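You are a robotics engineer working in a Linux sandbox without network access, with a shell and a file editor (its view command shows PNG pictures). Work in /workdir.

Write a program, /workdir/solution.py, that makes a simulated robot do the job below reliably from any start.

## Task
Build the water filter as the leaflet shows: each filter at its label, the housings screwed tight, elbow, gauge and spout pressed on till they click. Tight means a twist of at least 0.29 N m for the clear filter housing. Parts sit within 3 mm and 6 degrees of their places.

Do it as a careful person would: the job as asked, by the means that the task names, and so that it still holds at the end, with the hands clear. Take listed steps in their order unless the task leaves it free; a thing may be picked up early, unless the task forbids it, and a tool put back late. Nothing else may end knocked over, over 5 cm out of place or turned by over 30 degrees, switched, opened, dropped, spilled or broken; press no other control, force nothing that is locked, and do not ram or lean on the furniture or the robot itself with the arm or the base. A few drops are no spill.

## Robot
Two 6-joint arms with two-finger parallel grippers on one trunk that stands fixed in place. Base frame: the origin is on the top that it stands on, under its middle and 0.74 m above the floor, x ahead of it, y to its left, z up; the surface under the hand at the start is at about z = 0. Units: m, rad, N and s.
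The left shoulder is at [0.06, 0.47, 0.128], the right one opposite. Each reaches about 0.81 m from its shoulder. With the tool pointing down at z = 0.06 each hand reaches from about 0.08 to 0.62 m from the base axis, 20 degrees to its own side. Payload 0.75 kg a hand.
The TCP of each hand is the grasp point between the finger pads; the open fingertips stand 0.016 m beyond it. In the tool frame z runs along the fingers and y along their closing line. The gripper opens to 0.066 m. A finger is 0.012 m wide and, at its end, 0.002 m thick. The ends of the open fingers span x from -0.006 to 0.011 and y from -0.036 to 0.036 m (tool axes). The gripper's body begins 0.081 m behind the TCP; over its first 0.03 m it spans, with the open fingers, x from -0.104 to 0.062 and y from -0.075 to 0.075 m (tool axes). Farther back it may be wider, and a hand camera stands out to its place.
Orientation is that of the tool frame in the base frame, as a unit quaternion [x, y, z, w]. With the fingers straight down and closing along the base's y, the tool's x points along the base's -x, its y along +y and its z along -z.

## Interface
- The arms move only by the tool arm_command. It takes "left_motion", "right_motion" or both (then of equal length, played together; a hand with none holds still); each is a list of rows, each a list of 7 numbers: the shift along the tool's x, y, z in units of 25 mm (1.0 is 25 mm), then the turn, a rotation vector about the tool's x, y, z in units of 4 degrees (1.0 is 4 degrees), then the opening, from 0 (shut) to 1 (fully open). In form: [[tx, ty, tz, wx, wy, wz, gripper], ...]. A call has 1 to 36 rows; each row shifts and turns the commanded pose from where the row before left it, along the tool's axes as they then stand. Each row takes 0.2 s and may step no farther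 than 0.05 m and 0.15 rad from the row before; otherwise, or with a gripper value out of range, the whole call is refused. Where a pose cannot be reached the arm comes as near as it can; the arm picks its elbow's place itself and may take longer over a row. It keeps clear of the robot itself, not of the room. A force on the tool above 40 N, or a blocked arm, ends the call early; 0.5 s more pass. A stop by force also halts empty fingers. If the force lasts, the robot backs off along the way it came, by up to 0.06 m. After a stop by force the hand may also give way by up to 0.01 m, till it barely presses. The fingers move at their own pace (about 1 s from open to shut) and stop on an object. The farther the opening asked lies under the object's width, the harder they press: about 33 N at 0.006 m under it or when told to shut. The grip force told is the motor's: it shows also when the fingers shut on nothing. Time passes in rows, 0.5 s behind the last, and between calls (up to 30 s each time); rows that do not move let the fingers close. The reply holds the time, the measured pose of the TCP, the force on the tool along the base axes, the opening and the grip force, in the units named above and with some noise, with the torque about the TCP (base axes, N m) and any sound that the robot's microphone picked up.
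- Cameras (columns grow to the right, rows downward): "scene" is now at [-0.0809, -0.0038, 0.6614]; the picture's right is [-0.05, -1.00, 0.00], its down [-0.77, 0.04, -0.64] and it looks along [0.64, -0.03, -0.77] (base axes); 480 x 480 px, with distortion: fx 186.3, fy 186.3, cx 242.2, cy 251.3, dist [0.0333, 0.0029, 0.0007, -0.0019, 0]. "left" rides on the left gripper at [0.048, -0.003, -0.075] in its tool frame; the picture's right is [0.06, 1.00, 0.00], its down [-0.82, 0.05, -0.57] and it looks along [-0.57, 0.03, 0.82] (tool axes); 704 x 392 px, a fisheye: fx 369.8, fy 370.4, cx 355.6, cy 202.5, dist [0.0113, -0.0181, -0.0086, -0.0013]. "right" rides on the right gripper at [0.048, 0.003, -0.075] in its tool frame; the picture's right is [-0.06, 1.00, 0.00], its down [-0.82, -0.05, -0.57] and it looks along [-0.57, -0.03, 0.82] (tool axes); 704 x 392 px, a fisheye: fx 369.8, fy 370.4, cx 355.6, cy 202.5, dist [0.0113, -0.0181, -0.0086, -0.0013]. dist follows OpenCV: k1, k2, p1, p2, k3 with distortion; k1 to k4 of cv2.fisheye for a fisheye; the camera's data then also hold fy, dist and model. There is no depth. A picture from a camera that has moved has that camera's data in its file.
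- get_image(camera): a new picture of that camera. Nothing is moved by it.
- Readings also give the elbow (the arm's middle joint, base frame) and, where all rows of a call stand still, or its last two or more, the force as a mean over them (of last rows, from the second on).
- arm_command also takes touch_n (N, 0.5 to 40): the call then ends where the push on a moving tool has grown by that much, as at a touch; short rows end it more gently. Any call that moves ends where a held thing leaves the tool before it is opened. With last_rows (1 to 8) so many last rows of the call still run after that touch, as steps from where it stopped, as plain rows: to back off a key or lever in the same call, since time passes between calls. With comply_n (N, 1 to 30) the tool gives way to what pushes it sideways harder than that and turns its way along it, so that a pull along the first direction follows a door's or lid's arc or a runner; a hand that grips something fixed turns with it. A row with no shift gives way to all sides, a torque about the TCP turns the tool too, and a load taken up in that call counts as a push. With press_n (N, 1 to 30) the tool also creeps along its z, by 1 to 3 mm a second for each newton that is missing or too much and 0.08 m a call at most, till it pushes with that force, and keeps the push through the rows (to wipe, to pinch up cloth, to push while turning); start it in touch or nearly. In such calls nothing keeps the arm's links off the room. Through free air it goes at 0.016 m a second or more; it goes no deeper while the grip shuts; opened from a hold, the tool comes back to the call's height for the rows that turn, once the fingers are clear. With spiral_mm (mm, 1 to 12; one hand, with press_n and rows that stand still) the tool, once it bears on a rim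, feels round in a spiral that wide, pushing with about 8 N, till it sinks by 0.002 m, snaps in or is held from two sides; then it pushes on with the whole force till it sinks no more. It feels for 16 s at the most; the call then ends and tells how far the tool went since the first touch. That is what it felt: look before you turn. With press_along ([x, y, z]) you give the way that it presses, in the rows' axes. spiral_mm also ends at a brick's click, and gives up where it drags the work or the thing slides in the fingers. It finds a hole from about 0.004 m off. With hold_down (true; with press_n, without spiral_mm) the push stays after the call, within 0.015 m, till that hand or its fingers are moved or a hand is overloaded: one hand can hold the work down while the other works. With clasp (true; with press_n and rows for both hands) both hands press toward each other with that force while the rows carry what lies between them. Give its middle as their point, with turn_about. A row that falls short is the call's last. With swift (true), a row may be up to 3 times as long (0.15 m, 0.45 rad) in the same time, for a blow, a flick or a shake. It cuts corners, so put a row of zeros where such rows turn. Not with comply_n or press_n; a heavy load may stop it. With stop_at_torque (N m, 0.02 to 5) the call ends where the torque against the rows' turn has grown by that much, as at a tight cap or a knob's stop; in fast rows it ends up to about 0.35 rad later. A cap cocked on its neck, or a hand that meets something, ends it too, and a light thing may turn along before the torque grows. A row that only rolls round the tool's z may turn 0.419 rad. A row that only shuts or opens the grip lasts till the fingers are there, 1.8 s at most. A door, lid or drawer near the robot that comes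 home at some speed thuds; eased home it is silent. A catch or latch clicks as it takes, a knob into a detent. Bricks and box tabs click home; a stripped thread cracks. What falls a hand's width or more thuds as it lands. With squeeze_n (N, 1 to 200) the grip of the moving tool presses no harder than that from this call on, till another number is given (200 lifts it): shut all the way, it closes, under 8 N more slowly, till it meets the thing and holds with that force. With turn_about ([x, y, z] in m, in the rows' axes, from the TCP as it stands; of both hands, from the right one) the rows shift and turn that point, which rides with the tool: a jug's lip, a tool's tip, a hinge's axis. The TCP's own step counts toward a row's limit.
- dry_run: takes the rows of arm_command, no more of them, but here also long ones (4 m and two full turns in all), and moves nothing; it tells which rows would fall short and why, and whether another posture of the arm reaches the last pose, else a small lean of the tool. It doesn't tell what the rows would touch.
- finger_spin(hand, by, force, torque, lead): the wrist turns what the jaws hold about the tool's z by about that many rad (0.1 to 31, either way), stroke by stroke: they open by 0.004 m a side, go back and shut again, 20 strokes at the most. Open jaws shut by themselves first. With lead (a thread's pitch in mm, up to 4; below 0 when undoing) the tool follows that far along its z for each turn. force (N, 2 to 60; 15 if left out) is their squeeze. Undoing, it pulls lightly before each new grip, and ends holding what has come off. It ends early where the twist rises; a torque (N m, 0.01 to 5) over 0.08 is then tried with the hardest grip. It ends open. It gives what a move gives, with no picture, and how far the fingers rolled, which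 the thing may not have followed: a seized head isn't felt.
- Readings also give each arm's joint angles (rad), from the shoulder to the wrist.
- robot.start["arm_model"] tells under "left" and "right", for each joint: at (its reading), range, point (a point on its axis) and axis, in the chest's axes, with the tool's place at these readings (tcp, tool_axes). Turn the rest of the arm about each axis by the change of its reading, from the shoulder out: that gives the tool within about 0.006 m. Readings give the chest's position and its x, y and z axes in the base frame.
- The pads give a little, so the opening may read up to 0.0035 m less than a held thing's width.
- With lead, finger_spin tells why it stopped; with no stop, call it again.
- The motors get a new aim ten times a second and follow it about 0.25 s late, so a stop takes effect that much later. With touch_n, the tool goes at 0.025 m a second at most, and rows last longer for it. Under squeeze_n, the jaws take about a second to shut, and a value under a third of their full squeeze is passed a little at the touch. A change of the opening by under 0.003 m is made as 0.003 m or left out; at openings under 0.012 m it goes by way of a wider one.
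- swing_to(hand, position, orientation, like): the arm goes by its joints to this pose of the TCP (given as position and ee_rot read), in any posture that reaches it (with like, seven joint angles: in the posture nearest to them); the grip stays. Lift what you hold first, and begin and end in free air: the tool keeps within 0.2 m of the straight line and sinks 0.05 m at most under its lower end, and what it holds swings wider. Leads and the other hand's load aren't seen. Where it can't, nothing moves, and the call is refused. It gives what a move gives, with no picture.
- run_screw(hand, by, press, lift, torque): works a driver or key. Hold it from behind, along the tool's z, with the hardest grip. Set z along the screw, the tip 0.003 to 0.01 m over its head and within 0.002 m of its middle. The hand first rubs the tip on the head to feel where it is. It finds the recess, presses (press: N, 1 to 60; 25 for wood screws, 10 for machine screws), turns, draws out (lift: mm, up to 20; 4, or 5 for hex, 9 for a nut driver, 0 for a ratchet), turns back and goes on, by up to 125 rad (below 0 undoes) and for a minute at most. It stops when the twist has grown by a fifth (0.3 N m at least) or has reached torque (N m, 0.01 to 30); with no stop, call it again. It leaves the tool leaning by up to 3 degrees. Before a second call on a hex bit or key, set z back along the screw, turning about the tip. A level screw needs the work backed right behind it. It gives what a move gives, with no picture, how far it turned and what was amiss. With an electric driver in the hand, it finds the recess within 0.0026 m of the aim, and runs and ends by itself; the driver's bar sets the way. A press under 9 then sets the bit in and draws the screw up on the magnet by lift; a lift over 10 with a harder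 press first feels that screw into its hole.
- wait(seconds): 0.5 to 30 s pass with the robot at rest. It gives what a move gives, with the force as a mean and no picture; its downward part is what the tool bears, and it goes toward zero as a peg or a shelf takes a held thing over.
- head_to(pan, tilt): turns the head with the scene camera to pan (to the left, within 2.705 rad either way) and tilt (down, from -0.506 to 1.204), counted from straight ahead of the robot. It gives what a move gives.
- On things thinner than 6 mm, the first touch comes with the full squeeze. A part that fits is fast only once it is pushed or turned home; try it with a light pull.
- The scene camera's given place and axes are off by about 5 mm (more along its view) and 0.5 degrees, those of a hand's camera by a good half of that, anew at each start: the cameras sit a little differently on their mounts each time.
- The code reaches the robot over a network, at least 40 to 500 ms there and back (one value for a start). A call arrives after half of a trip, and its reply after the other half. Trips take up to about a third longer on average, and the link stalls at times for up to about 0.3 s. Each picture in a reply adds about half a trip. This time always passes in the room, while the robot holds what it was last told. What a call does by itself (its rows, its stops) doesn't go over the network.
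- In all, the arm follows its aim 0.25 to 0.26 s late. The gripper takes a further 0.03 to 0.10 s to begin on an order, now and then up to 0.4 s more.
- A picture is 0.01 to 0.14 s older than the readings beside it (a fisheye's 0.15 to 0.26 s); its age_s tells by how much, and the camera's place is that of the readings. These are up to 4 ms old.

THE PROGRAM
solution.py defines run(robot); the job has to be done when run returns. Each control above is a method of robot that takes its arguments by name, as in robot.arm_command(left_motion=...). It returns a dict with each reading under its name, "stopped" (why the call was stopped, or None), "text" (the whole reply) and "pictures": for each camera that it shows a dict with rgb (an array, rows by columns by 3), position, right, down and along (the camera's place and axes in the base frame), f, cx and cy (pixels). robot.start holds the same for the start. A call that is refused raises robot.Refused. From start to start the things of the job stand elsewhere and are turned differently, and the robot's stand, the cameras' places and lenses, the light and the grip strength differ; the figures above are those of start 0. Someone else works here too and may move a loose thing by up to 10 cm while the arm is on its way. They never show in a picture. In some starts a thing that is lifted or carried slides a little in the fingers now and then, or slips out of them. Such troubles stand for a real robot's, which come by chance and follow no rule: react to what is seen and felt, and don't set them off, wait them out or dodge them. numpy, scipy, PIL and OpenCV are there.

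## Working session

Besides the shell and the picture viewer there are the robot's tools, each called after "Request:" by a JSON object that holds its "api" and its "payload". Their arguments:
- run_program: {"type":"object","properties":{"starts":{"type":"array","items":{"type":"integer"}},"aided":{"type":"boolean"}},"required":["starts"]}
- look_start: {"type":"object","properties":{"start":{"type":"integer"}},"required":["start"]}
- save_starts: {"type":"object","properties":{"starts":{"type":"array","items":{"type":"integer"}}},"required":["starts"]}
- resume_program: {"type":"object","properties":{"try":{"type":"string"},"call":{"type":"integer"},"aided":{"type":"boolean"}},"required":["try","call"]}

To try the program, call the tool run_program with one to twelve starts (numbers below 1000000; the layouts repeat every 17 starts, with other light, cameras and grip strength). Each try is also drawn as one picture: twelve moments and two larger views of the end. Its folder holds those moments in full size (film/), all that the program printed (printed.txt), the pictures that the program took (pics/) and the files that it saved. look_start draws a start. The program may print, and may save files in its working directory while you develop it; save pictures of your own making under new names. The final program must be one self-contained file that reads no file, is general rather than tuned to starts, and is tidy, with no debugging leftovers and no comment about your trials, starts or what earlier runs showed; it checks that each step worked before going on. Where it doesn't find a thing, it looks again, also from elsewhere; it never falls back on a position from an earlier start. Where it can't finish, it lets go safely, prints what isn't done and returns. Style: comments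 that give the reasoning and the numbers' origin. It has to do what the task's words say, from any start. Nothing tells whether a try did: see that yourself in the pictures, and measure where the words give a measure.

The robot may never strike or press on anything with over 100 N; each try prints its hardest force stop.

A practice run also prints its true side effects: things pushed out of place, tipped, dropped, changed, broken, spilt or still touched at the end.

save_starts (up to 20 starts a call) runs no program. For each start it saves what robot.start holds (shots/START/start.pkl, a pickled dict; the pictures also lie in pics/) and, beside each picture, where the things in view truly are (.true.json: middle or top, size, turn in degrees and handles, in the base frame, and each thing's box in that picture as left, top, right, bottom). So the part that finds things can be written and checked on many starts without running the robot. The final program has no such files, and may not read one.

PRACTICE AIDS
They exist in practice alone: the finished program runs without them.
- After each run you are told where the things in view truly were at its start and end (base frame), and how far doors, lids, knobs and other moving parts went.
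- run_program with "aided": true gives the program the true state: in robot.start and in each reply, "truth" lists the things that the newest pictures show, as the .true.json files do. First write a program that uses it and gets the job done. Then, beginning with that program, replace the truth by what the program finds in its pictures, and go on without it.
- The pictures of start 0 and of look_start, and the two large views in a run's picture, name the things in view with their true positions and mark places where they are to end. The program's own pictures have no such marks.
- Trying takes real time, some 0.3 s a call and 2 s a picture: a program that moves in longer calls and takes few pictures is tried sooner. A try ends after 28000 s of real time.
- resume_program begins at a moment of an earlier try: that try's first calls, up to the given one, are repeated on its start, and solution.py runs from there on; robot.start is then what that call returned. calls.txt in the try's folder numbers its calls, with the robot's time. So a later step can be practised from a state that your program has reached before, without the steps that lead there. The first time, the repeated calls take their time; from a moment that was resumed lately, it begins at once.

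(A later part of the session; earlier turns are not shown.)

```bash
cd /workdir; cat src/25_vision.py; cat dev/t_all.py; cat dev/i1.py
```

```text
# ------------------------------------------------------------------ vision
# Things are found by laying their outlines over the pictures: score() tries many poses
# roughly, fit() draws one of them onto the edges to a fraction of a pixel.

class View:
    """A picture, with the true pose of its camera."""

    def __init__(self, picture, pose, fingers=()):
        self.pose = pose
        self.focal = np.float32([picture["f"], picture["fy"]])
        self.centre = np.float32([picture["cx"], picture["cy"]])
        self.dist, self.fisheye = np.float32(picture["dist"]), picture["model"] == "fisheye"
        # The offset keeps the grain of nearly black pixels from counting as contrast.
        self.colour = cv2.GaussianBlur(picture["rgb"].astype(np.float32), (0, 0), 0.7) + 12
        self.log = np.log(self.colour)
        self.clear = np.zeros(self.colour.shape[:2], np.uint8)
        self.clear[1:-1, 1:-1] = 1
        self.clear = cv2.erode(self.without(fingers).clear, np.ones((5, 5), np.uint8))
        self.screens = []                              # solids of the other arm at that time

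    def without(self, hulls):
        """This view, less what lies behind these sets of points."""
        view = copy.copy(self)
        view.clear = self.clear.copy()
        for points in hulls:
            cv2.fillConvexPoly(view.clear, cv2.convexHull(self.project(points).astype(np.int32)), 0)
        return view

    def at(self, pose):
        view = copy.copy(self)
        view.pose = pose
        return view

    def project(self, points):
        return self.pixels(*np.moveaxis((points - self.pose[:3, 3]) @ self.pose[:3, :3], -1, 0))

    def pixels(self, x, y, z):
        k = self.dist
        if self.fisheye:
            off = np.sqrt(x * x + y * y) + 1e-9
            angle = np.arctan2(off, z)
            s = np.minimum(angle, 1.2) ** 2
            gain = angle * (1 + s * (k[0] + s * (k[1] + s * (k[2] + s * k[3])))) / off
            x, y = x * gain, y * gain
        else:
            x, y = np.clip([x, y] / np.maximum(z, 1e-3), -3, 3)
            s = x * x + y * y
            gain = 1 + s * (k[0] + s * (k[1] + s * k[4]))
            x, y = (x * gain + 2 * k[2] * x * y + k[3] * (s + 2 * x * x),
                    y * gain + 2 * k[3] * x * y + k[2] * (s + 2 * y * y))
        return np.stack([x * self.focal[0] + self.centre[0], y * self.focal[1] + self.centre[1]], -1)


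def sample(image, pixels):
    return cv2.remap(image, np.float32(pixels), None, cv2.INTER_LINEAR, None, cv2.BORDER_REPLICATE)


def outline(edges, poses):
    """For a thing at these poses in a camera's frame: the outline's points, its outward normals,
    its tangents (each coordinate x poses x samples), and which samples are outline at all."""
    edges, poses = np.float32(edges), np.float32(poses)
    turned = np.moveaxis(poses[:, :3, :3], 1, 0)
    centre = turned @ edges[:, 0:3].T + poses[:, :3, 3].T[..., None]
    along, outward = turned @ edges[:, 3:6].T, turned @ edges[:, 6:9].T
    back = along * (centre * along).sum(0) - centre
    span = np.sqrt((back * back).sum(0)) + 1e-6
    back /= span
    side = along[[1, 2, 0]] * back[[2, 0, 1]] - along[[2, 0, 1]] * back[[1, 2, 0]]
    sine = np.minimum(edges[:, 9] / span, 1)
    normal = back * sine + side * np.copysign(np.sqrt(1 - sine ** 2), (side * outward).sum(0) + 1e-6)
    shows = ((normal * outward).sum(0) > edges[:, 10]) & (sine < 0.8)
    return centre + normal * edges[:, 9], normal, along, shows


def score(edges, poses, views, blur):
    """From -1 to 1: how well the contrasts across the outline, probed blur metres to either
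    side, are those expected. Contrast along an edge counts against it."""
    if len(poses) > 1000:
        return np.concatenate([score(edges, poses[k:k + 1000], views, blur)
                               for k in range(0, len(poses), 1000)])
    contrast, unsigned = np.float32(edges[:, 11:]), ~edges[:, 11:].any(1)
    total, count = 0, 0.15 * len(edges)
    for view in views:
        point, normal, along, shows = outline(edges, inverse(view.pose) @ poses)
        at = view.pixels(*point)
        out, on = view.pixels(*point + blur * normal) - at, view.pixels(*point + blur * along) - at
        step = sample(view.log, at - out) - sample(view.log, at + out)
        answer = np.einsum("psc,sc->ps", step, contrast)
        if unsigned.any():
            drift = sample(view.log, at - on) - sample(view.log, at + on)
            answer = np.where(unsigned, (np.abs(step) - np.abs(drift)) @ np.float32(LIGHT), answer)
        shows &= sample(view.clear, at) > 0
        total = total + (np.clip(answer / 0.25, -1, 1) * shows).sum(1)
        count = count + shows.sum(1)
    return total / count


def best_poses(edges, poses, views, blur, count=1):
    """The best few poses. Of very many, most are first weeded out with a part of the edges."""
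    if len(poses) > 1500:
        some = edges[np.linspace(0, len(edges) - 1, min(40, len(edges))).astype(int)]
        poses = poses[np.argsort(-score(some, poses, views, blur))[:600]]
    return poses[np.argsort(-score(edges, poses, views, blur))[:count]]


def distinct(poses, apart, count, point=(0, 0, 0)):
    """The first few poses that put a point so far from where all earlier ones put it."""
    chosen = []
    while len(poses) and len(chosen) < count:
        chosen.append(poses[0])
        places = apply(poses, [point])[:, 0]
        poses = poses[norm(places - places[0]) > apart]
    return chosen


def in_sight(points, eye, solids):
    """Which of the points no solid hides from the eye."""
    shares = np.r_[0.008, 0.014, 0.022, 0.035, np.arange(0.05, 0.9, 0.04)]
    rays = points[..., None, :] + (eye - points)[..., None, :] * shares[:, None]
    return distance(rays, solids, 0.0).min(-1) > -1 * MM


def off_stem(kind, pose, view):
    """The spout's shiny stem is full of edges, which a neck laid over it would take for its own."""
    return view.without([apply(pose, skin([post(8, 0, 170)]))]) if kind is SPOUT else view


def visible_edges(thing, view, others):
    """The samples of the thing's outline that this view should show."""
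    edges = thing.kind.edges
    point, normal, _, shows = outline(edges, (inverse(view.pose) @ thing.pose)[None])
    pixels, core = view.pixels(*point), len(thing.kind.core)
    shows = shows[0] & (sample(view.clear, pixels)[0] > 0)
    shows[core:] &= sample(off_stem(thing.kind, thing.pose, view).clear, pixels)[0, core:] > 0
    screens = view.screens + [solid for other in others if other is not thing
                              for solid in other.solids(opaque=True)]
    if not thing.kind.round:
        screens = screens + thing.solids(opaque=True)
    beside = apply(view.pose, (point + 1.2 * MM * normal)[:, 0, shows].T)
    return edges[shows][in_sight(beside, view.pose[:3, 3], screens)]


def find_edges(edges, pose, view, reach):
    """Look up to reach pixels across the outline for the picture's edge. Gives the outline's
    points and normals, its pixels per metre, the edge's offset in pixels, and where one is."""
    point, normal, along, _ = outline(edges, (inverse(view.pose) @ pose)[None])
    at = view.pixels(*point)[0]
    out = (view.pixels(*point + MM * normal)[0] - at) / MM
    on = unit(view.pixels(*point + MM * along)[0] - at)[:, None]
    steps = np.arange(-reach - 2, reach + 2.1, 0.5)
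    line = at[:, None] + unit(out)[:, None] * steps[:, None]
    colour = sum(sample(view.colour, line + k * on) for k in (-1.2, 0, 1.2)) / 3
    slope = norm(colour[:, 5:-3] - colour[:, 3:-5])
    agrees = np.einsum("psc,pc->ps", np.log(colour[:, 1:-7] / colour[:, 7:-1]), edges[:, 11:])
    agrees[~edges[:, 11:].any(1)] = 1
    before, here, after = slope[:, :-2], slope[:, 1:-1], slope[:, 2:]
    steps = steps[5:-5]
    merit = (((here >= before) & (here > after) & (here > 4)) * np.sqrt(here)
             * np.clip(0.5 + agrees[:, 1:-1] / 0.15, 0.25, 1) / (1 + (steps / reach) ** 2))
    best = np.arange(len(edges)), merit.argmax(1)
    bend = np.minimum(before[best] - 2 * here[best] + after[best], -1e-6)
    offset = steps[best[1]] + 0.25 * np.clip((before[best] - after[best]) / bend, -1, 1)
    return (apply(view.pose, point[:, 0].T), normal[:, 0].T @ view.pose[:3, :3].T, norm(out),
            offset, merit[best] > 0)


def spread(across, height, lean, yaw):
    """How far a pose may be off (mm and degrees), as standard deviations in the base's axes."""
    return np.array([across * MM, across * MM, height * MM, lean * DEG, lean * DEG, yaw * DEG])


def nudge(pose, change):
    """Shift a pose, and turn it about its own origin, along the base's axes."""
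    change = np.asarray(change)
    moved = shift(*np.moveaxis(pose[:3, 3] + change[..., :3], -1, 0))
    moved[..., :3, :3] = Rotation.from_rotvec(change[..., 3:]).as_matrix() @ pose[:3, :3]
    return moved


def difference(pose, start):
    """The nudge that takes start to pose."""
    return np.r_[(pose - start)[:3, 3], to_vector(pose @ inverse(start))[3:]]


def nearest(poses, pose, loose):
    return min(poses, key=lambda other: norm(difference(pose, other) / loose), default=pose)


SCATTER = np.random.default_rng(0).normal(size=(360, 6))


def home_in(edges, pose, views, loose, blurs):
    """A better pose within about loose of this one. Round by round, the best poses are
    scattered less widely and scored more sharply."""
    pivot, poses = np.eye(4), pose[None]
    for blur in blurs:
        changes = np.array_split(SCATTER * loose * (blur / blurs[0]) ** 1.5, len(poses))
        poses = np.concatenate([poses] + [nudge(pose @ pivot, change) @ inverse(pivot)
                                          for pose, change in zip(poses, changes)])
        pivot, poses = shift(*edges[:, :3].mean(0)), best_poses(edges, poses, views, blur * MM, 5)
    return poses[0]


def best_turn(kind, pose, views):
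    """The turn about its own axis in which a thing that isn't round matches best."""
    turns = pose @ turn("z", np.arange(0, 360, 3) * DEG)
    views = [off_stem(kind, pose, view) for view in views]
    return best_poses(kind.edges[len(kind.core):], turns, views, (3 if kind is SPOUT else 1.5) * MM)[0]


# share: how much of the visible outline lies on an edge; evidence: how many samples do, less half
# of all (clutter gives up to that); covariance: of the pose; cameras: their poses after the fit.
Fit = collections.namedtuple("Fit", "share evidence covariance cameras")


def fit(subjects, views, others, reaches, eye=spread(1, 0.5, 0.1, 0.1)):
    """Move things onto their edges. subjects: (thing, expected pose, how far it may be off).
    The first camera is taken as right; the others may be off by eye. Gives the first thing's Fit."""
    things, expected, loose = zip(*subjects)
    views = [view.at(view.pose) for view in views]
    bodies = [*things, *views]
    stiffness = np.concatenate([*loose, eye / 1000] + [eye] * (len(views) - 1)) ** -2.0
    moved = np.concatenate([difference(thing.pose, pose) for thing, pose in zip(things, expected)]
                           + [np.zeros(6)] * len(views))
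    sights = [(t, v, visible_edges(thing, view, others))
              for t, thing in enumerate(things) for v, view in enumerate(views, len(things))]
    sights = [sight for sight in sights if len(sight[2])]
    count = sum(len(edges) for t, _, edges in sights if t == 0)
    if not count:
        return Fit(0.0, 0.0, np.diag(loose[0] ** 2), [view.pose for view in views])
    for reach in reaches:
        blocks = []
        for t, v, edges in sights:
            point, normal, scale, offset, found = find_edges(edges, bodies[t].pose, bodies[v], reach)
            block = np.zeros((len(edges), len(moved)))
            for index, sign in ((t, 1), (v, -1)):
                lever = np.cross(point - bodies[index].pose[:3, 3], normal)
                block[:, 6 * index:6 * index + 6] = sign * scale[:, None] * np.c_[normal, lever]
            blocks.append((block, offset, found))
        slopes, offset, found = (np.concatenate(column) for column in zip(*blocks))
        change = np.zeros(len(moved))
        for width in np.geomspace(reach, max(reach / 5, 0.7), 5):      # outliers fade out
            weight = found / (1 + ((offset - slopes @ change) / width) ** 2) ** 2
            firmness = slopes.T @ (slopes * weight[:, None]) + np.diag(stiffness)
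            change = np.linalg.solve(firmness, slopes.T @ (weight * offset) - stiffness * moved)
        moved += change
        for body, step in zip(bodies, change.reshape(-1, 6)):
            body.pose = nudge(body.pose, step)
    on_edge = (found & (np.abs(offset - slopes @ change) < 1.2))[:count].sum()
    return Fit(on_edge / (count + 4), on_edge - count / 2, inverse(firmness)[:6, :6],
               [view.pose for view in views])


def run(robot):
    job=Job(DEVROBOT(robot));fails=0
    try:
        for k,step in enumerate(job.steps()):
            if not job.attempt(*step):
                LOG('FAILED',step[0]);fails+=1
                if k<3 or fails>1: break
                job.astray.clear();job.withdraw()
                if any(a.held for a in job.arms): break
            if k==1: LOG([a.errors*1000 for a in job.arms])
            DEVSTATE(job,step[0])
        job.withdraw();LOG('END',fails)
    except Exception: LOG(traceback.format_exc())
    finally: DEVSAVE()
exec(open('/workdir/dev/pre3.py').read())
rows={}
for r in runs(*sys.argv[1].split(',')):
    for e in cases(r):
        if len(sys.argv)>2 and e['name'] not in sys.argv[2]: continue
        w,t,a=setup(r,e);_S.clear()
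        loose,alt=e['loose'],e.get('alt',[])
        if '019' in r.d:
            if e['caller']=='deliver' and loose[0]>0.0015: alt=list(shift(z=-np.array([8,16,24])*MM)@t.pose)
            if e['caller']=='seat_ring': alt=[shift(z=w.base.place[2]+0.034-t.place[2])@t.pose]
            if t.kind is SPOUT and t in w.mounted and a.held is not t: loose=spread(3,1,4,3)
            if t.kind is SPOUT and e['caller']!='come_to' or t.kind is SPOUT and t in w.mounted: er=error(r,e,t.pose,w.base.pose,t.kind)[0];t.pose=shift(z=-er[2]*MM)@t.pose@turn('z',(2-er[3])*DEG)
        try: w.inspect(t,a,loose,alt)
        except Trouble as x: print(r.st,e['i'],x);continue
        err,tr=error(r,e,t.pose,w.base.pose,t.kind)
        if tr is None: continue
        key=t.name,'held' if a.held is t else 'base' if t in w.mounted else 'tray';rows.setdefault(key,[]).append(np.r_[_S[-1][1]*100,err])
        if key[1]!='tray' and (norm(err[:2])>2.2+tr[1]*t.kind.height*17.5*(0.5 if t.kind is not SPOUT else 2) or abs(err[2])>2.5 or abs(err[3])>3) or abs(err[3])>5: print(r.d[-11:],e['i'],key,e['caller'],'%.2f'%_S[-1][1],err,'tilt',tr[1])
for k,v in sorted(rows.items()):
    v=np.array(v);print(k,len(v),'share',np.percentile(v[:,0],[0,50]).round(),'mean',np.median(v[:,1:],0),'sd',v[:,1:].std(0))
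```

```bash
cd /workdir; cat dev/step.sh; dev/step.sh 020_24 "STEP spout" "END" "creep|ease" 170 | head -120
```

```text
#!/bin/bash
# step.sh run_start from to [exclude] [width]
sed -n "/$2/,/$3/p" /workdir/runs/${1%_*}_start${1#*_}/out.txt | grep -v "${4:-zzz}" | sed 's/  */ /g; s/\[ /[/g; s/ \]/]/g' | cut -c1-${5:-130}
[723 1179s] STEP spout 0
[723 1179s] plan spout right grip 0 -13 turn 20 [inf 3.]
[725 1188s] inspect 1 spout 0.85 at [441.3 -380.6 6.2] lean 3.9 yaw 93.6 ERR [0.7 -0.8 1.2] 0.1 tilt 4
[728 1193s] creep [-0.2 0.3 3.4] sup -2.1 bend 1.21 [-12.3 5.]
[729 1195s] creep [-0.2 -0.4 0.7] sup 2.1 bend 1.22 [12.9 -0.6]
[730 1196s] gripped gap 8.0 32.7 [0.9 1.6 3.8]
[731 1198s] face left [280. 32. 1.] cost 0.4
[736 1211s] register 112 base 0.77 at [298.7 -50.7 1.2] lean 0.2 yaw 11.6 ERR [1. -0.6 1.2] 0.1
[736 1211s] inspect 2 onbase spout 0.57 at [171.1 -0.9 72.] lean 1.2 yaw -60.1 ERR [-4.2 -2.7 -4.7] 0.9 tilt 2
[736 1211s] creep [1.3 -0.7 20.] sup 0.4 bend 0.56 [3.9 5.]
[737 1215s] creep [1.3 1. 0.7] sup 0.3 bend 0.62 [8.6 5.]
[738 1216s] creep [-0.9 -1.2 -5.4] sup -1.7 bend 0.65 [-14.7 5.]
[739 1217s] creep [0.2 -1.1 -1.8] sup -3.7 bend 0.64 [-14.7 -5.]
[740 1218s] creep [1.5 -0.4 1.1] sup -3.2 bend 0.63 [-14.7 2.]
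[741 1219s] creep [0.6 1. 2.] sup -2.5 bend 0.63 [-14.1 5.]
[742 1220s] creep [0.1 1.7 0.9] sup -0.2 bend 0.64 [-4.6 4.5]
[743 1222s] creep [-1. -0.9 0.8] sup -1.3 bend 0.64 [14.1 2.7]
[744 1223s] creep [0.2 -0.3 -1.3] sup -1.7 bend 0.62 [5.3 5.]
[746 1223s] register 22 base 0.58 at [296.8 -46.7 0.] lean 0.1 yaw 10.8 ERR [-1. 3.5 0.] -0.6
[746 1223s] register 103 base 0.81 at [298.8 -50.8 1.3] lean 0.3 yaw 11.5 ERR [1. -0.6 1.3] 0.0
[746 1223s] inspect 2 onbase spout 0.56 at [171.4 -1.2 51.7] lean 1.6 yaw -60.3 ERR [-0.7 0.6 -1.8] 0.7
[746 1223s] station 52 miss [1.5 -0.9 -0.3]
[746 1223s] creep [1.5 -0.9 -0.3] sup -1.7 bend 0.62 [5.3 5.]
[747 1225s] creep [0.8 0. -1.4] sup -0.3 bend 0.63 [12.3 5.]
[748 1226s] creep [-1.6 0.3 -2.8] sup -1.8 bend 0.64 [-14.7 -0.5]
[749 1227s] creep [-0.9 0.3 -0.3] sup -1.9 bend 0.64 [-12.4 -5.]
[750 1228s] creep [0.6 0.1 2.5] sup -1.5 bend 0.62 [12.4 5.]
[751 1230s] creep [1.5 0.2 1.6] sup 0.5 bend 0.62 [12.4 5.]
[752 1231s] creep [0.8 -0.4 -2.8] sup -2.3 bend 0.64 [-14.7 5.]
[753 1232s] creep [0.5 -0.3 -1.4] sup -2.4 bend 0.63 [-14.7 -1.]
[755 1232s] register 23 base 0.59 at [296.1 -45.8 0.] lean 0.0 yaw 10.6 ERR [-1.6 4.3 0.] -0.9
[755 1232s] register 101 base 0.83 at [298.9 -50.6 1.1] lean 0.4 yaw 11.4 ERR [1.2 -0.5 1.1] -0.1
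[755 1232s] inspect 2 onbase spout 0.59 at [170.7 -1.1 50.4] lean 1.1 yaw -60.1 ERR [-2.6 0.8 -2.7] 0.9 tilt 1
[755 1232s] station 52 miss [0.9 -1. -1.6]
[755 1232s] creep [0.9 -1. -1.6] sup -2.4 bend 0.63 [-14.7 -1.]
[756 1234s] creep [3.3 -0.6 2.8] sup -2.0 bend 0.66 [-14.7 5.]
[757 1235s] creep [-1.5 1.5 0.9] sup -0.7 bend 0.67 [14.6 -5.]
[758 1236s] creep [-3.1 1.3 -1.7] sup -1.6 bend 0.65 [10.8 -2.4]
[759 1238s] creep [0.2 -2. -0.1] sup -2.5 bend 0.66 [-14.6 4.1]
[760 1239s] creep [2.9 -1.2 0.1] sup -1.4 bend 0.65 [-14.6 3.]
[761 1240s] creep [-0.8 0.1 -1.] sup -2.3 bend 0.66 [-13.4 -0.2]
[762 1241s] creep [-0.6 -0. -0.7] sup -2.0 bend 0.66 [5.4 -5.]
[764 1241s] register 25 base 0.67 at [296.7 -46.1 -0.2] lean 0.1 yaw 10.6 ERR [-1. 4. -0.2] -0.9
[764 1241s] register 99 base 0.72 at [299.2 -51.7 0.] lean 0.3 yaw 11.5 ERR [1.5 -1.5 0.] 0.0
[764 1241s] inspect 2 onbase spout 0.54 at [168.9 2.1 51.3] lean 1.3 yaw -60.2 ERR [-1.4 2. -1.8] -0.2 tilt 1
[764 1241s] station 52 miss [-1.5 1.9 -0.7]
[764 1241s] creep [-1.6 1.9 15.3] sup -2.0 bend 0.66 [5.4 -5.]
[765 1244s] creep [-1.6 2.3 11.4] sup -2.0 bend 0.63 [9.2 -5.]
[766 1245s] creep [-2. 2.6 9.9] sup -1.1 bend 0.63 [-12.4 5.]
[767 1246s] creep [-1.3 2. 4.8] sup 0.7 bend 0.65 [8. -1.9]
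[768 1248s] creep [-1.1 2.1 -2.7] sup 2.5 bend 0.67 [14.7 -5.]
[769 1249s] creep [-1.5 1.8 -2.7] sup 1.6 bend 0.66 [10.3 -5.]
[770 1250s] creep [-1.6 1. -3.] sup -0.8 bend 0.65 [-14.7 2.8]
[771 1251s] creep [-1.5 0.7 -2.8] sup -2.8 bend 0.66 [-14.7 5.]
[772 1252s] creep [-1.3 0.2 -2.6] sup -3.3 bend 0.68 [-12.6 -5.]
[773 1253s] creep [-1.8 -1.1 -1.] sup -2.1 bend 0.68 [14.6 -5.]
[773 1253s] face left [320. 20. 1.] cost 4.8
[775 1257s] register 42 base 0.72 at [297.1 -45.5 -0.9] lean 0.8 yaw 10.4 ERR [-0.6 4.7 -0.9] -1.1
[775 1257s] inspect 1 onbase spout 0.66 at [169.1 2.1 35.4] lean 4.7 yaw -60.0 ERR [-1.7 3.4 -2.] 1.0 tilt 3
[778 1262s] face right [80. 44. 1.] cost 1.3
[780 1265s] TROUBLE the base isn't where it was
[780 1265s] STEP spout 1
[780 1265s] face right [60. 68. 1.] cost 10.5
[782 1269s] again base 0.69 at [297.7 -45.5 -0.2] lean 0.7 yaw 10.2 ERR [-0. 4.6 -0.2] -1.2
[782 1269s] plan turn spout left grip 6 -2 stroke 30 of 60 [9.9 inf]
[782 1269s] face right [40. 32. 1.] cost 2.1
[784 1277s] face right [40. 32. 1.] cost 2.0
[786 1278s] TROUBLE the base isn't where it was
[786 1278s] STEP spout 2
[786 1278s] face right [60. 56. 1.] cost 10.9
[788 1282s] again base 0.83 at [385.5 -32. 0.] lean 0.0 yaw 11.6 ERR [87.8 18.1 0.] 0.2
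[788 1282s] plan turn spout left grip 0 -4 stroke 45 of 60 [6.7 inf]
[788 1282s] face right [60. 32. 1.] cost 2.0
[790 1287s] face right [60. 32. 1.] cost 1.9
[792 1289s] register 99 base 0.75 at [296.1 -54.4 0.] lean 0.2 yaw 11.7 ERR [-1.6 -4.2 0.] 0.2
[792 1289s] inspect 1 onbase spout 0.81 at [173.9 0.9 37.4] lean 5.2 yaw -64.5 ERR [3.6 -1.4 1.7] -0.5 tilt 5
[795 1294s] creep [1.9 0.1 -0.6] sup 0.3 bend 0.55 [14.7 5.]
[796 1295s] creep [3.3 -0.4 3.1] sup -0.4 bend 0.55 [-14.9 5.]
[797 1296s] creep [-0.3 0.3 1.7] sup 0.1 bend 0.57 [-10.6 2.4]
[798 1297s] creep [-1.2 -0.2 1.] sup 1.0 bend 0.57 [12.8 5.]
[799 1298s] creep [-0.7 -0. -0.2] sup -0.4 bend 0.57 [14.9 -5.]
[800 1300s] gripped gap 7.5 33.1 [-2.7 2.5 0.9]
[801 1303s] face right [0. 20. 1.2] cost 6.3
[803 1307s] register 29 base 0.64 at [294.9 -54.9 -1.] lean 0.2 yaw 11.6 ERR [-2.9 -4.7 -1.] 0.1
[803 1307s] inspect 1 onbase spout 0.54 at [177.3 1.9 39.6] lean 3.3 yaw -19.3 ERR [5.7 1.5 3.9] 4.7 tilt 2
[806 1312s] face left [280. 32. 1.] cost 2.2
[808 1315s] register 22 base 0.54 at [292.8 -53.4 0.5] lean 0.1 yaw 11.3 ERR [-4.9 -3.3 0.5] -0.2
[808 1315s] inspect 1 onbase spout 0.69 at [174.6 -2. 32.4] lean 2.2 yaw -23.2 ERR [3.6 -2.4 -3.3] -0.2 tilt 5
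[808 1315s] plan turn spout left grip 0 -6 stroke 23 of 23 [6.8 inf]
[808 1315s] face right [20. 32. 1.] cost 2.2
[810 1321s] face right [20. 44. 1.] cost 1.3
[813 1323s] register 95 base 0.65 at [291.8 -55.6 -1.6] lean 0.4 yaw 11.5 ERR [-5.9 -5.4 -1.6] -0.0
[813 1323s] register 23 base 0.62 at [297.2 -50.1 1.6] lean 0.2 yaw 11.5 ERR [-0.5 0. 1.6] 0.1
[813 1323s] inspect 2 onbase spout 0.73 at [175.8 2.6 29.2] lean 5.0 yaw -21.3 ERR [4.8 2.2 -6.5] 1.7 tilt 5
[816 1329s] creep [2.6 1. -0.6] sup 0.2 bend 0.76 [14.2 -5.]
[817 1330s] creep [0.9 -0.4 -0.2] sup -1.1 bend 0.76 [-14.4 5.]
[818 1331s] gripped gap 5.5 33.3 [4.6 -3.2 0.7]
[819 1333s] face right [20. 20. 1.] cost 4.8
[821 1335s] register 46 base 0.66 at [299. -49.8 0.9] lean 0.3 yaw 11.1 ERR [1.3 0.4 0.9] -0.4
[821 1335s] inspect 1 onbase spout 0.58 at [170.1 -1.3 27.1] lean 4.2 yaw 2.2 ERR [1.6 -1.3 -9.2] -11.8 tilt 3
[823 1338s] register 46 base 0.65 at [299.3 -48.2 0.2] lean 0.4 yaw 10.4 ERR [1.6 2. 0.2] -1.1
[823 1338s] inspect 1 onbase spout 0.57 at [169.5 -0.1 26.4] lean 3.7 yaw 0.9 ERR [0.6 -0.6 -8.9] -11.1 tilt 3
[824 1340s] press 6 [0. -0.1 -0.4] [-3.2 3.5 6.7]
[825 1341s] press 9 [0.2 -0.3 -0.4] [-3.6 3. 10.5]
[826 1343s] press 12 [0.6 -0.6 -0.7] [-4.6 4.5 15.3]
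[827 1344s] press 15 [0.4 -0.9 -1.] [-2.8 2.5 17.7]
[828 1346s] press 18 [0.2 -1.1 -1.] [-3.2 2.3 20.]
[829 1347s] >> arm_command {} ['heard: snap'] 
[829 1347s] press 21 [0.1 0.3 -1.8] [-5.9 8.1 25.7]
[833 1353s] face left [280. 32. 1.] cost 3.9
[835 1356s] TROUBLE the base isn't where it was
[835 1356s] STEP spout 3
[835 1356s] face right [60. 68. 1.] cost 10.3
[837 1360s] again base 0.80 at [299.2 -48. 0.1] lean 0.4 yaw 10.3 ERR [1.5 2.1 0.1] -1.2
[839 1368s] END 0
```

```bash
cd /workdir; for s in 19 33; do dev/step.sh 020_$s "STEP spout" "END" "creep\|ease\|press " 150 | head -60; done
```

```text
[683 924s] STEP spout 0
[683 924s] plan spout right grip 0 -13 turn 21 [inf 3.]
[686 937s] inspect 1 spout 0.91 at [453.1 -379.4 4.7] lean 4.9 yaw 90.8 ERR [-2.2 -6.1 -0.3] -0.9 tilt 4
[692 944s] gripped gap 7.8 32.8 [-1.9 -1.2 1.5]
[693 945s] face left [280. 32. 1.] cost 0.9
[698 962s] register 73 base 0.79 at [304. -38.9 0.3] lean 0.2 yaw -12.5 ERR [-0.1 -1.2 0.3] -0.2
[698 962s] register 84 base 0.73 at [303.8 -36.1 0.2] lean 0.3 yaw -12.8 ERR [-0.2 1.6 0.2] -0.4
[698 962s] inspect 2 onbase spout 0.55 at [173.2 -5.4 54.3] lean 1.2 yaw -48.6 ERR [-5.4 -5.3 -20.4] -2.6 tilt 2
[707 968s] register 83 base 0.72 at [303.5 -38.7 -0.] lean 0.1 yaw -12.6 ERR [-0.6 -0.9 -0.] -0.3
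[707 968s] register 77 base 0.68 at [303.3 -36.7 0.3] lean 0.1 yaw -12.6 ERR [-0.8 1.1 0.3] -0.3
[707 968s] inspect 2 onbase spout 0.54 at [170.7 0.5 52.4] lean 0.5 yaw -44.7 ERR [-0.9 -4.1 -19.7] -2.7 tilt 1
[707 968s] station 52 miss [0.8 0.3 0.4]
[710 972s] face left [300. 20. 1.] cost 4.6
[712 974s] register 91 base 0.72 at [303.3 -38. -0.5] lean 0.1 yaw -12.2 ERR [-0.7 -0.3 -0.5] 0.1
[712 974s] inspect 1 onbase spout 0.49 at [171. -0.8 39.3] lean 1.4 yaw -45.5 ERR [-1.3 -4.1 -16.7] -2.5 tilt 1
[715 978s] face right [60. 56. 1.] cost 0.6
[717 982s] register 70 base 0.74 at [304.2 -38. -0.5] lean 0.1 yaw -12.4 ERR [0.1 -0.3 -0.5] -0.0
[717 982s] inspect 1 onbase spout 0.74 at [169.6 -3.1 32.9] lean 4.8 yaw -44.9 ERR [-1.2 -4.9 -3.5] -0.9 tilt 6
[717 982s] plan turn spout right grip 3 -13 stroke 30 of 45 [15.1 8.2]
[717 982s] face left [300. 20. 1.] cost 2.8
[719 988s] face left [300. 32. 1.] cost 2.0
[721 989s] register 102 base 0.77 at [303.7 -38.8 0.] lean 0.2 yaw -12.6 ERR [-0.4 -1. 0.] -0.2
[721 989s] inspect 1 onbase spout 0.71 at [171.8 -2. 31.2] lean 5.6 yaw -44.0 ERR [1.1 -3.8 -5.2] -0.0 tilt 6
[727 996s] gripped gap 7.8 32.9 [7.8 4.6 0.1]
[728 998s] face left [340. 20. 1.] cost 4.8
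[730 1001s] register 125 base 0.86 at [302.1 -37.4 0.] lean 0.2 yaw -12.5 ERR [-1.9 0.3 0.] -0.1
[730 1001s] inspect 1 onbase spout 0.64 at [174.9 -1.1 32.1] lean 6.1 yaw -15.8 ERR [1.3 -2.4 -5.] 18.2 tilt 7
[733 1005s] face right [80. 56. 1.] cost 0.5
[735 1009s] register 174 base 0.88 at [304.7 -39. -1.3] lean 0.2 yaw -12.4 ERR [0.6 -1.2 -1.3] -0.1
[735 1009s] inspect 1 onbase spout 0.51 at [169.6 2.3 35.2] lean 5.4 yaw 6.6 ERR [-2.8 1.3 -2.3] 40.6 tilt 6
[735 1009s] plan turn spout left grip 1 -6 stroke -7 of -7 [5.7 7.3]
[735 1009s] face right [80. 56. 1.] cost 0.3
[739 1017s] register 34 base 0.76 at [303.7 -38.2 -0.6] lean 0.3 yaw -12.7 ERR [-0.3 -0.4 -0.6] -0.3
[739 1017s] register 171 base 0.87 at [303.7 -38.7 -0.2] lean 0.1 yaw -12.4 ERR [-0.3 -1. -0.2] -0.1
[739 1017s] inspect 2 onbase spout 0.65 at [170.4 0.9 35.2] lean 4.0 yaw 8.1 ERR [-2. -0. -2.2] 42.1 tilt 6
[743 1023s] gripped gap 7.8 33.0 [0. 1. 1.5]
[744 1024s] face right [0. 20. 1.2] cost 6.4
[746 1028s] register 25 base 0.66 at [303.6 -39. -0.4] lean 0.3 yaw -12.4 ERR [-0.4 -1.3 -0.4] -0.1
[746 1028s] inspect 1 onbase spout 0.71 at [170.2 2.1 35.9] lean 4.8 yaw 1.6 ERR [-4.4 1.7 -1.6] 37.6 tilt 6
[748 1029s] register 37 base 0.61 at [303.9 -37.7 0.6] lean 0.1 yaw -12.4 ERR [-0.1 0.1 0.6] -0.1
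[748 1029s] inspect 1 onbase spout 0.72 at [170. 1.8 35.5] lean 5.3 yaw 0.4 ERR [-2.9 1.4 -1.2] 37.4 tilt 5
[754 1037s] >> arm_command {} ['heard: snap'] 
[758 1042s] face left [280. 20. 1.] cost 3.1
[760 1044s] TROUBLE the base isn't where it was
[760 1044s] STEP spout 1
[760 1044s] face right [20. 68. 1.] cost 10.2
[762 1047s] again base 0.81 at [304.1 -38. -0.2] lean 0.3 yaw -12.6 ERR [0.1 -0.3 -0.2] -0.3
[764 1054s] END 0
[673 1044s] STEP spout 0
[673 1044s] plan spout right grip 0 -13 turn 23 [inf 1.9]
[675 1052s] inspect 1 spout 0.90 at [444.2 -380. 7.] lean 3.9 yaw 95.1 ERR [-0.7 -3.7 2.] -0.1 tilt 4
[680 1058s] gripped gap 7.8 33.3 [1.2 0.9 3.6]
[681 1060s] face left [260. 32. 1.] cost 0.5
[686 1073s] register 95 base 0.86 at [293.5 27.5 0.6] lean 0.1 yaw -28.4 ERR [-2.4 -0.7 0.6] -0.6
[686 1073s] register 86 base 0.72 at [295.3 28.9 0.] lean 0.3 yaw -28.4 ERR [-0.7 0.7 0.] -0.7
[686 1073s] inspect 2 onbase spout 0.57 at [174.3 0.2 72.5] lean 1.4 yaw -14.4 ERR [1.7 -0.5 0.9] 0.6 tilt 2
[689 1075s] register 114 base 0.81 at [290.4 29. -0.8] lean 0.2 yaw -28.6 ERR [-5.5 0.8 -0.8] -0.8
[689 1075s] register 81 base 0.72 at [295.2 28.9 -0.3] lean 0.5 yaw -28.2 ERR [-0.7 0.6 -0.3] -0.4
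[689 1075s] inspect 2 onbase spout 0.56 at [172.9 -0. 52.8] lean 0.9 yaw -16.0 ERR [1.9 -0.3 1.7] 0.0 tilt 1
[689 1075s] station 52 miss [2.5 -1.4 0.8]
[699 1084s] register 114 base 0.81 at [289.3 29.3 -1.7] lean 0.3 yaw -28.5 ERR [-6.6 1. -1.7] -0.7
[699 1084s] register 77 base 0.69 at [295.5 28.7 -0.3] lean 0.5 yaw -28.5 ERR [-0.4 0.5 -0.3] -0.7
[699 1084s] inspect 2 onbase spout 0.44 at [169.3 1.4 47.9] lean 1.4 yaw -16.8 ERR [3.4 -1.6 -3.5] -1.8 tilt 3
[699 1084s] station 52 miss [0.1 1.6 -4.1]
[702 1086s] register 110 base 0.81 at [289. 29.5 -1.2] lean 0.1 yaw -28.5 ERR [-6.9 1.3 -1.2] -0.7
[702 1086s] register 79 base 0.69 at [295.3 28.4 -0.4] lean 0.2 yaw -28.3 ERR [-0.7 0.2 -0.4] -0.6
[702 1086s] inspect 2 onbase spout 0.57 at [168.7 1.4 53.4] lean 1.8 yaw -16.3 ERR [1.8 -2. -2.9] -3.3 tilt 3
[702 1086s] station 52 miss [-0.5 1.9 1.4]
[705 1090s] face left [320. 20. 1.] cost 4.9
[707 1094s] register 109 base 0.86 at [290.4 28.5 0.1] lean 0.2 yaw -28.6 ERR [-5.5 0.2 0.1] -0.8
[707 1094s] inspect 1 onbase spout 0.61 at [170.1 1.9 36.4] lean 1.2 yaw -14.5 ERR [4.6 -4.2 -3.6] -3.5 tilt 4
[710 1100s] face right [80. 56. 1.] cost 0.5
[712 1104s] register 135 base 0.88 at [294.4 27.4 0.3] lean 0.2 yaw -28.3 ERR [-1.5 -0.9 0.3] -0.5
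[712 1104s] inspect 1 onbase spout 0.72 at [169.9 1.7 35.1] lean 5.9 yaw -10.5 ERR [2.6 0.2 -1.3] -0.5 tilt 6
[712 1104s] plan turn spout right grip 0 -13 stroke 10 of 10 [8.6 4.9]
[712 1104s] face left [340. 20. 1.] cost 3.1
[714 1110s] face left [340. 32. 1.] cost 2.3
[716 1112s] register 82 base 0.88 at [292.7 28. 0.3] lean 0.2 yaw -28.4 ERR [-3.2 -0.2 0.3] -0.6
[716 1112s] inspect 1 onbase spout 0.84 at [170.3 1.7 36.8] lean 5.8 yaw -10.0 ERR [3. 0.2 0.4] 0.0 tilt 6
[729 1126s] gripped gap 7.8 32.9 [-4.7 -2. 1.3]
[730 1128s] face left [320. 20. 1.2] cost 6.0
[732 1130s] register 72 base 0.90 at [291.7 28. 0.7] lean 0.4 yaw -28.5 ERR [-4.3 -0.3 0.7] -0.7
[732 1130s] inspect 1 onbase spout 0.84 at [171.9 0.9 37.4] lean 5.2 yaw 0.2 ERR [4.8 1.1 1.7] 0.2 tilt 5
[737 1137s] >> arm_command {} ['heard: snap'] 
[741 1143s] face right [80. 56. 1.] cost 0.6
[742 1147s] >> arm_command {} ['heard: pop'] 
[743 1147s] register 139 base 0.87 at [293.9 26.9 1.3] lean 0.2 yaw -28.3 ERR [-2.2 -0.3 1.3] 0.5
[743 1147s] inspect 1 onbase spout 0.72 at [169. 3.1 33.] lean 5.5 yaw -0.7 ERR [-1.1 -0.2 -2.7] -1.7 tilt 5
[743 1147s] plan turn spout right grip 0 -13 stroke 1 of 1 [6.7 3.8]
[743 1147s] face left [300. 20. 1.] cost 3.0
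[745 1155s] face left [300. 32. 1.] cost 2.0
[747 1156s] register 124 base 0.81 at [292.2 27.7 0.2] lean 0.2 yaw -28.6 ERR [-3.9 0.6 0.2] 0.2
[747 1156s] inspect 1 onbase spout 0.57 at [168.7 0.9 32.] lean 4.6 yaw -2.3 ERR [-1.3 -2.4 -3.7] -3.3 tilt 5
[752 1163s] gripped gap 7.8 32.6 [8.2 7. 1.]
[752 1163s] face left [320. 20. 1.] cost 4.7
[754 1165s] register 79 base 0.86 at [291.3 27.9 0.7] lean 0.5 yaw -28.6 ERR [-4.8 0.8 0.7] 0.2
[754 1165s] inspect 1 onbase spout 0.45 at [170.2 1.2 31.2] lean 4.1 yaw -2.2 ERR [4.2 -2.5 -5.2] -0.2 tilt 6
[756 1167s] register 83 base 0.91 at [291. 27.9 0.8] lean 0.5 yaw -28.7 ERR [-5.1 0.7 0.8] 0.1
[756 1167s] inspect 1 onbase spout 0.57 at [170. 1.9 33.4] lean 5.6 yaw -0.8 ERR [3.4 -1.5 -3.] 0.2 tilt 6
[762 1175s] >> arm_command {} ['heard: snap'] 
[766 1182s] face right [100. 56. 1.] cost 0.5
[767 1186s] >> arm_command {} ['heard: pop'] 
[768 1186s] register 97 base 0.82 at [293.8 26.2 0.8] lean 0.1 yaw -28.5 ERR [-2.3 -0.9 0.8] 0.2
[768 1186s] inspect 1 onbase spout 0.70 at [168.9 4.9 30.6] lean 6.7 yaw 0.9 ERR [-0.8 2.6 -5.1] 1.9 tilt 5
[768 1186s] plan turn spout right grip 0 -13 stroke -1 of -1 [6.4 3.6]
[768 1186s] face left [300. 20. 1.] cost 3.0
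[770 1193s] face left [280. 32. 1.] cost 2.1
[772 1195s] register 117 base 0.79 at [291.7 27.4 -0.2] lean 0.3 yaw -28.6 ERR [-4.4 0.2 -0.2] 0.2
```

```bash
cd /workdir; export OMP_NUM_THREADS=1 OPENBLAS_NUM_THREADS=1; cat dev/v1.py; python3 dev/v1.py 020 24 774 775 779 780 820 821 834 835
```

```text
exec(open('/workdir/dev/pre2.py').read())
r=Run(sys.argv[1],int(sys.argv[2]));ids=[int(a) for a in sys.argv[3:]]
print([(i,r.C[i][1]['camera'][0]) for i in r.pics if min(abs(i-j) for j in ids)<6])
ims=[]
for i in ids:
    i=max(p for p in r.pics if p<=i);im=np.ascontiguousarray(r.rgb(i)[::-1,::-1,:3]);cv2.putText(im,'%d %s'%(i,r.C[i][1]['camera']),(5,20),0,0.6,(255,255,0),2);ims.append(im)
sheet(ims,2)
[(775, 'r'), (780, 'r'), (782, 'r'), (821, 'l'), (823, 'l'), (835, 'l'), (837, 'r')]
```

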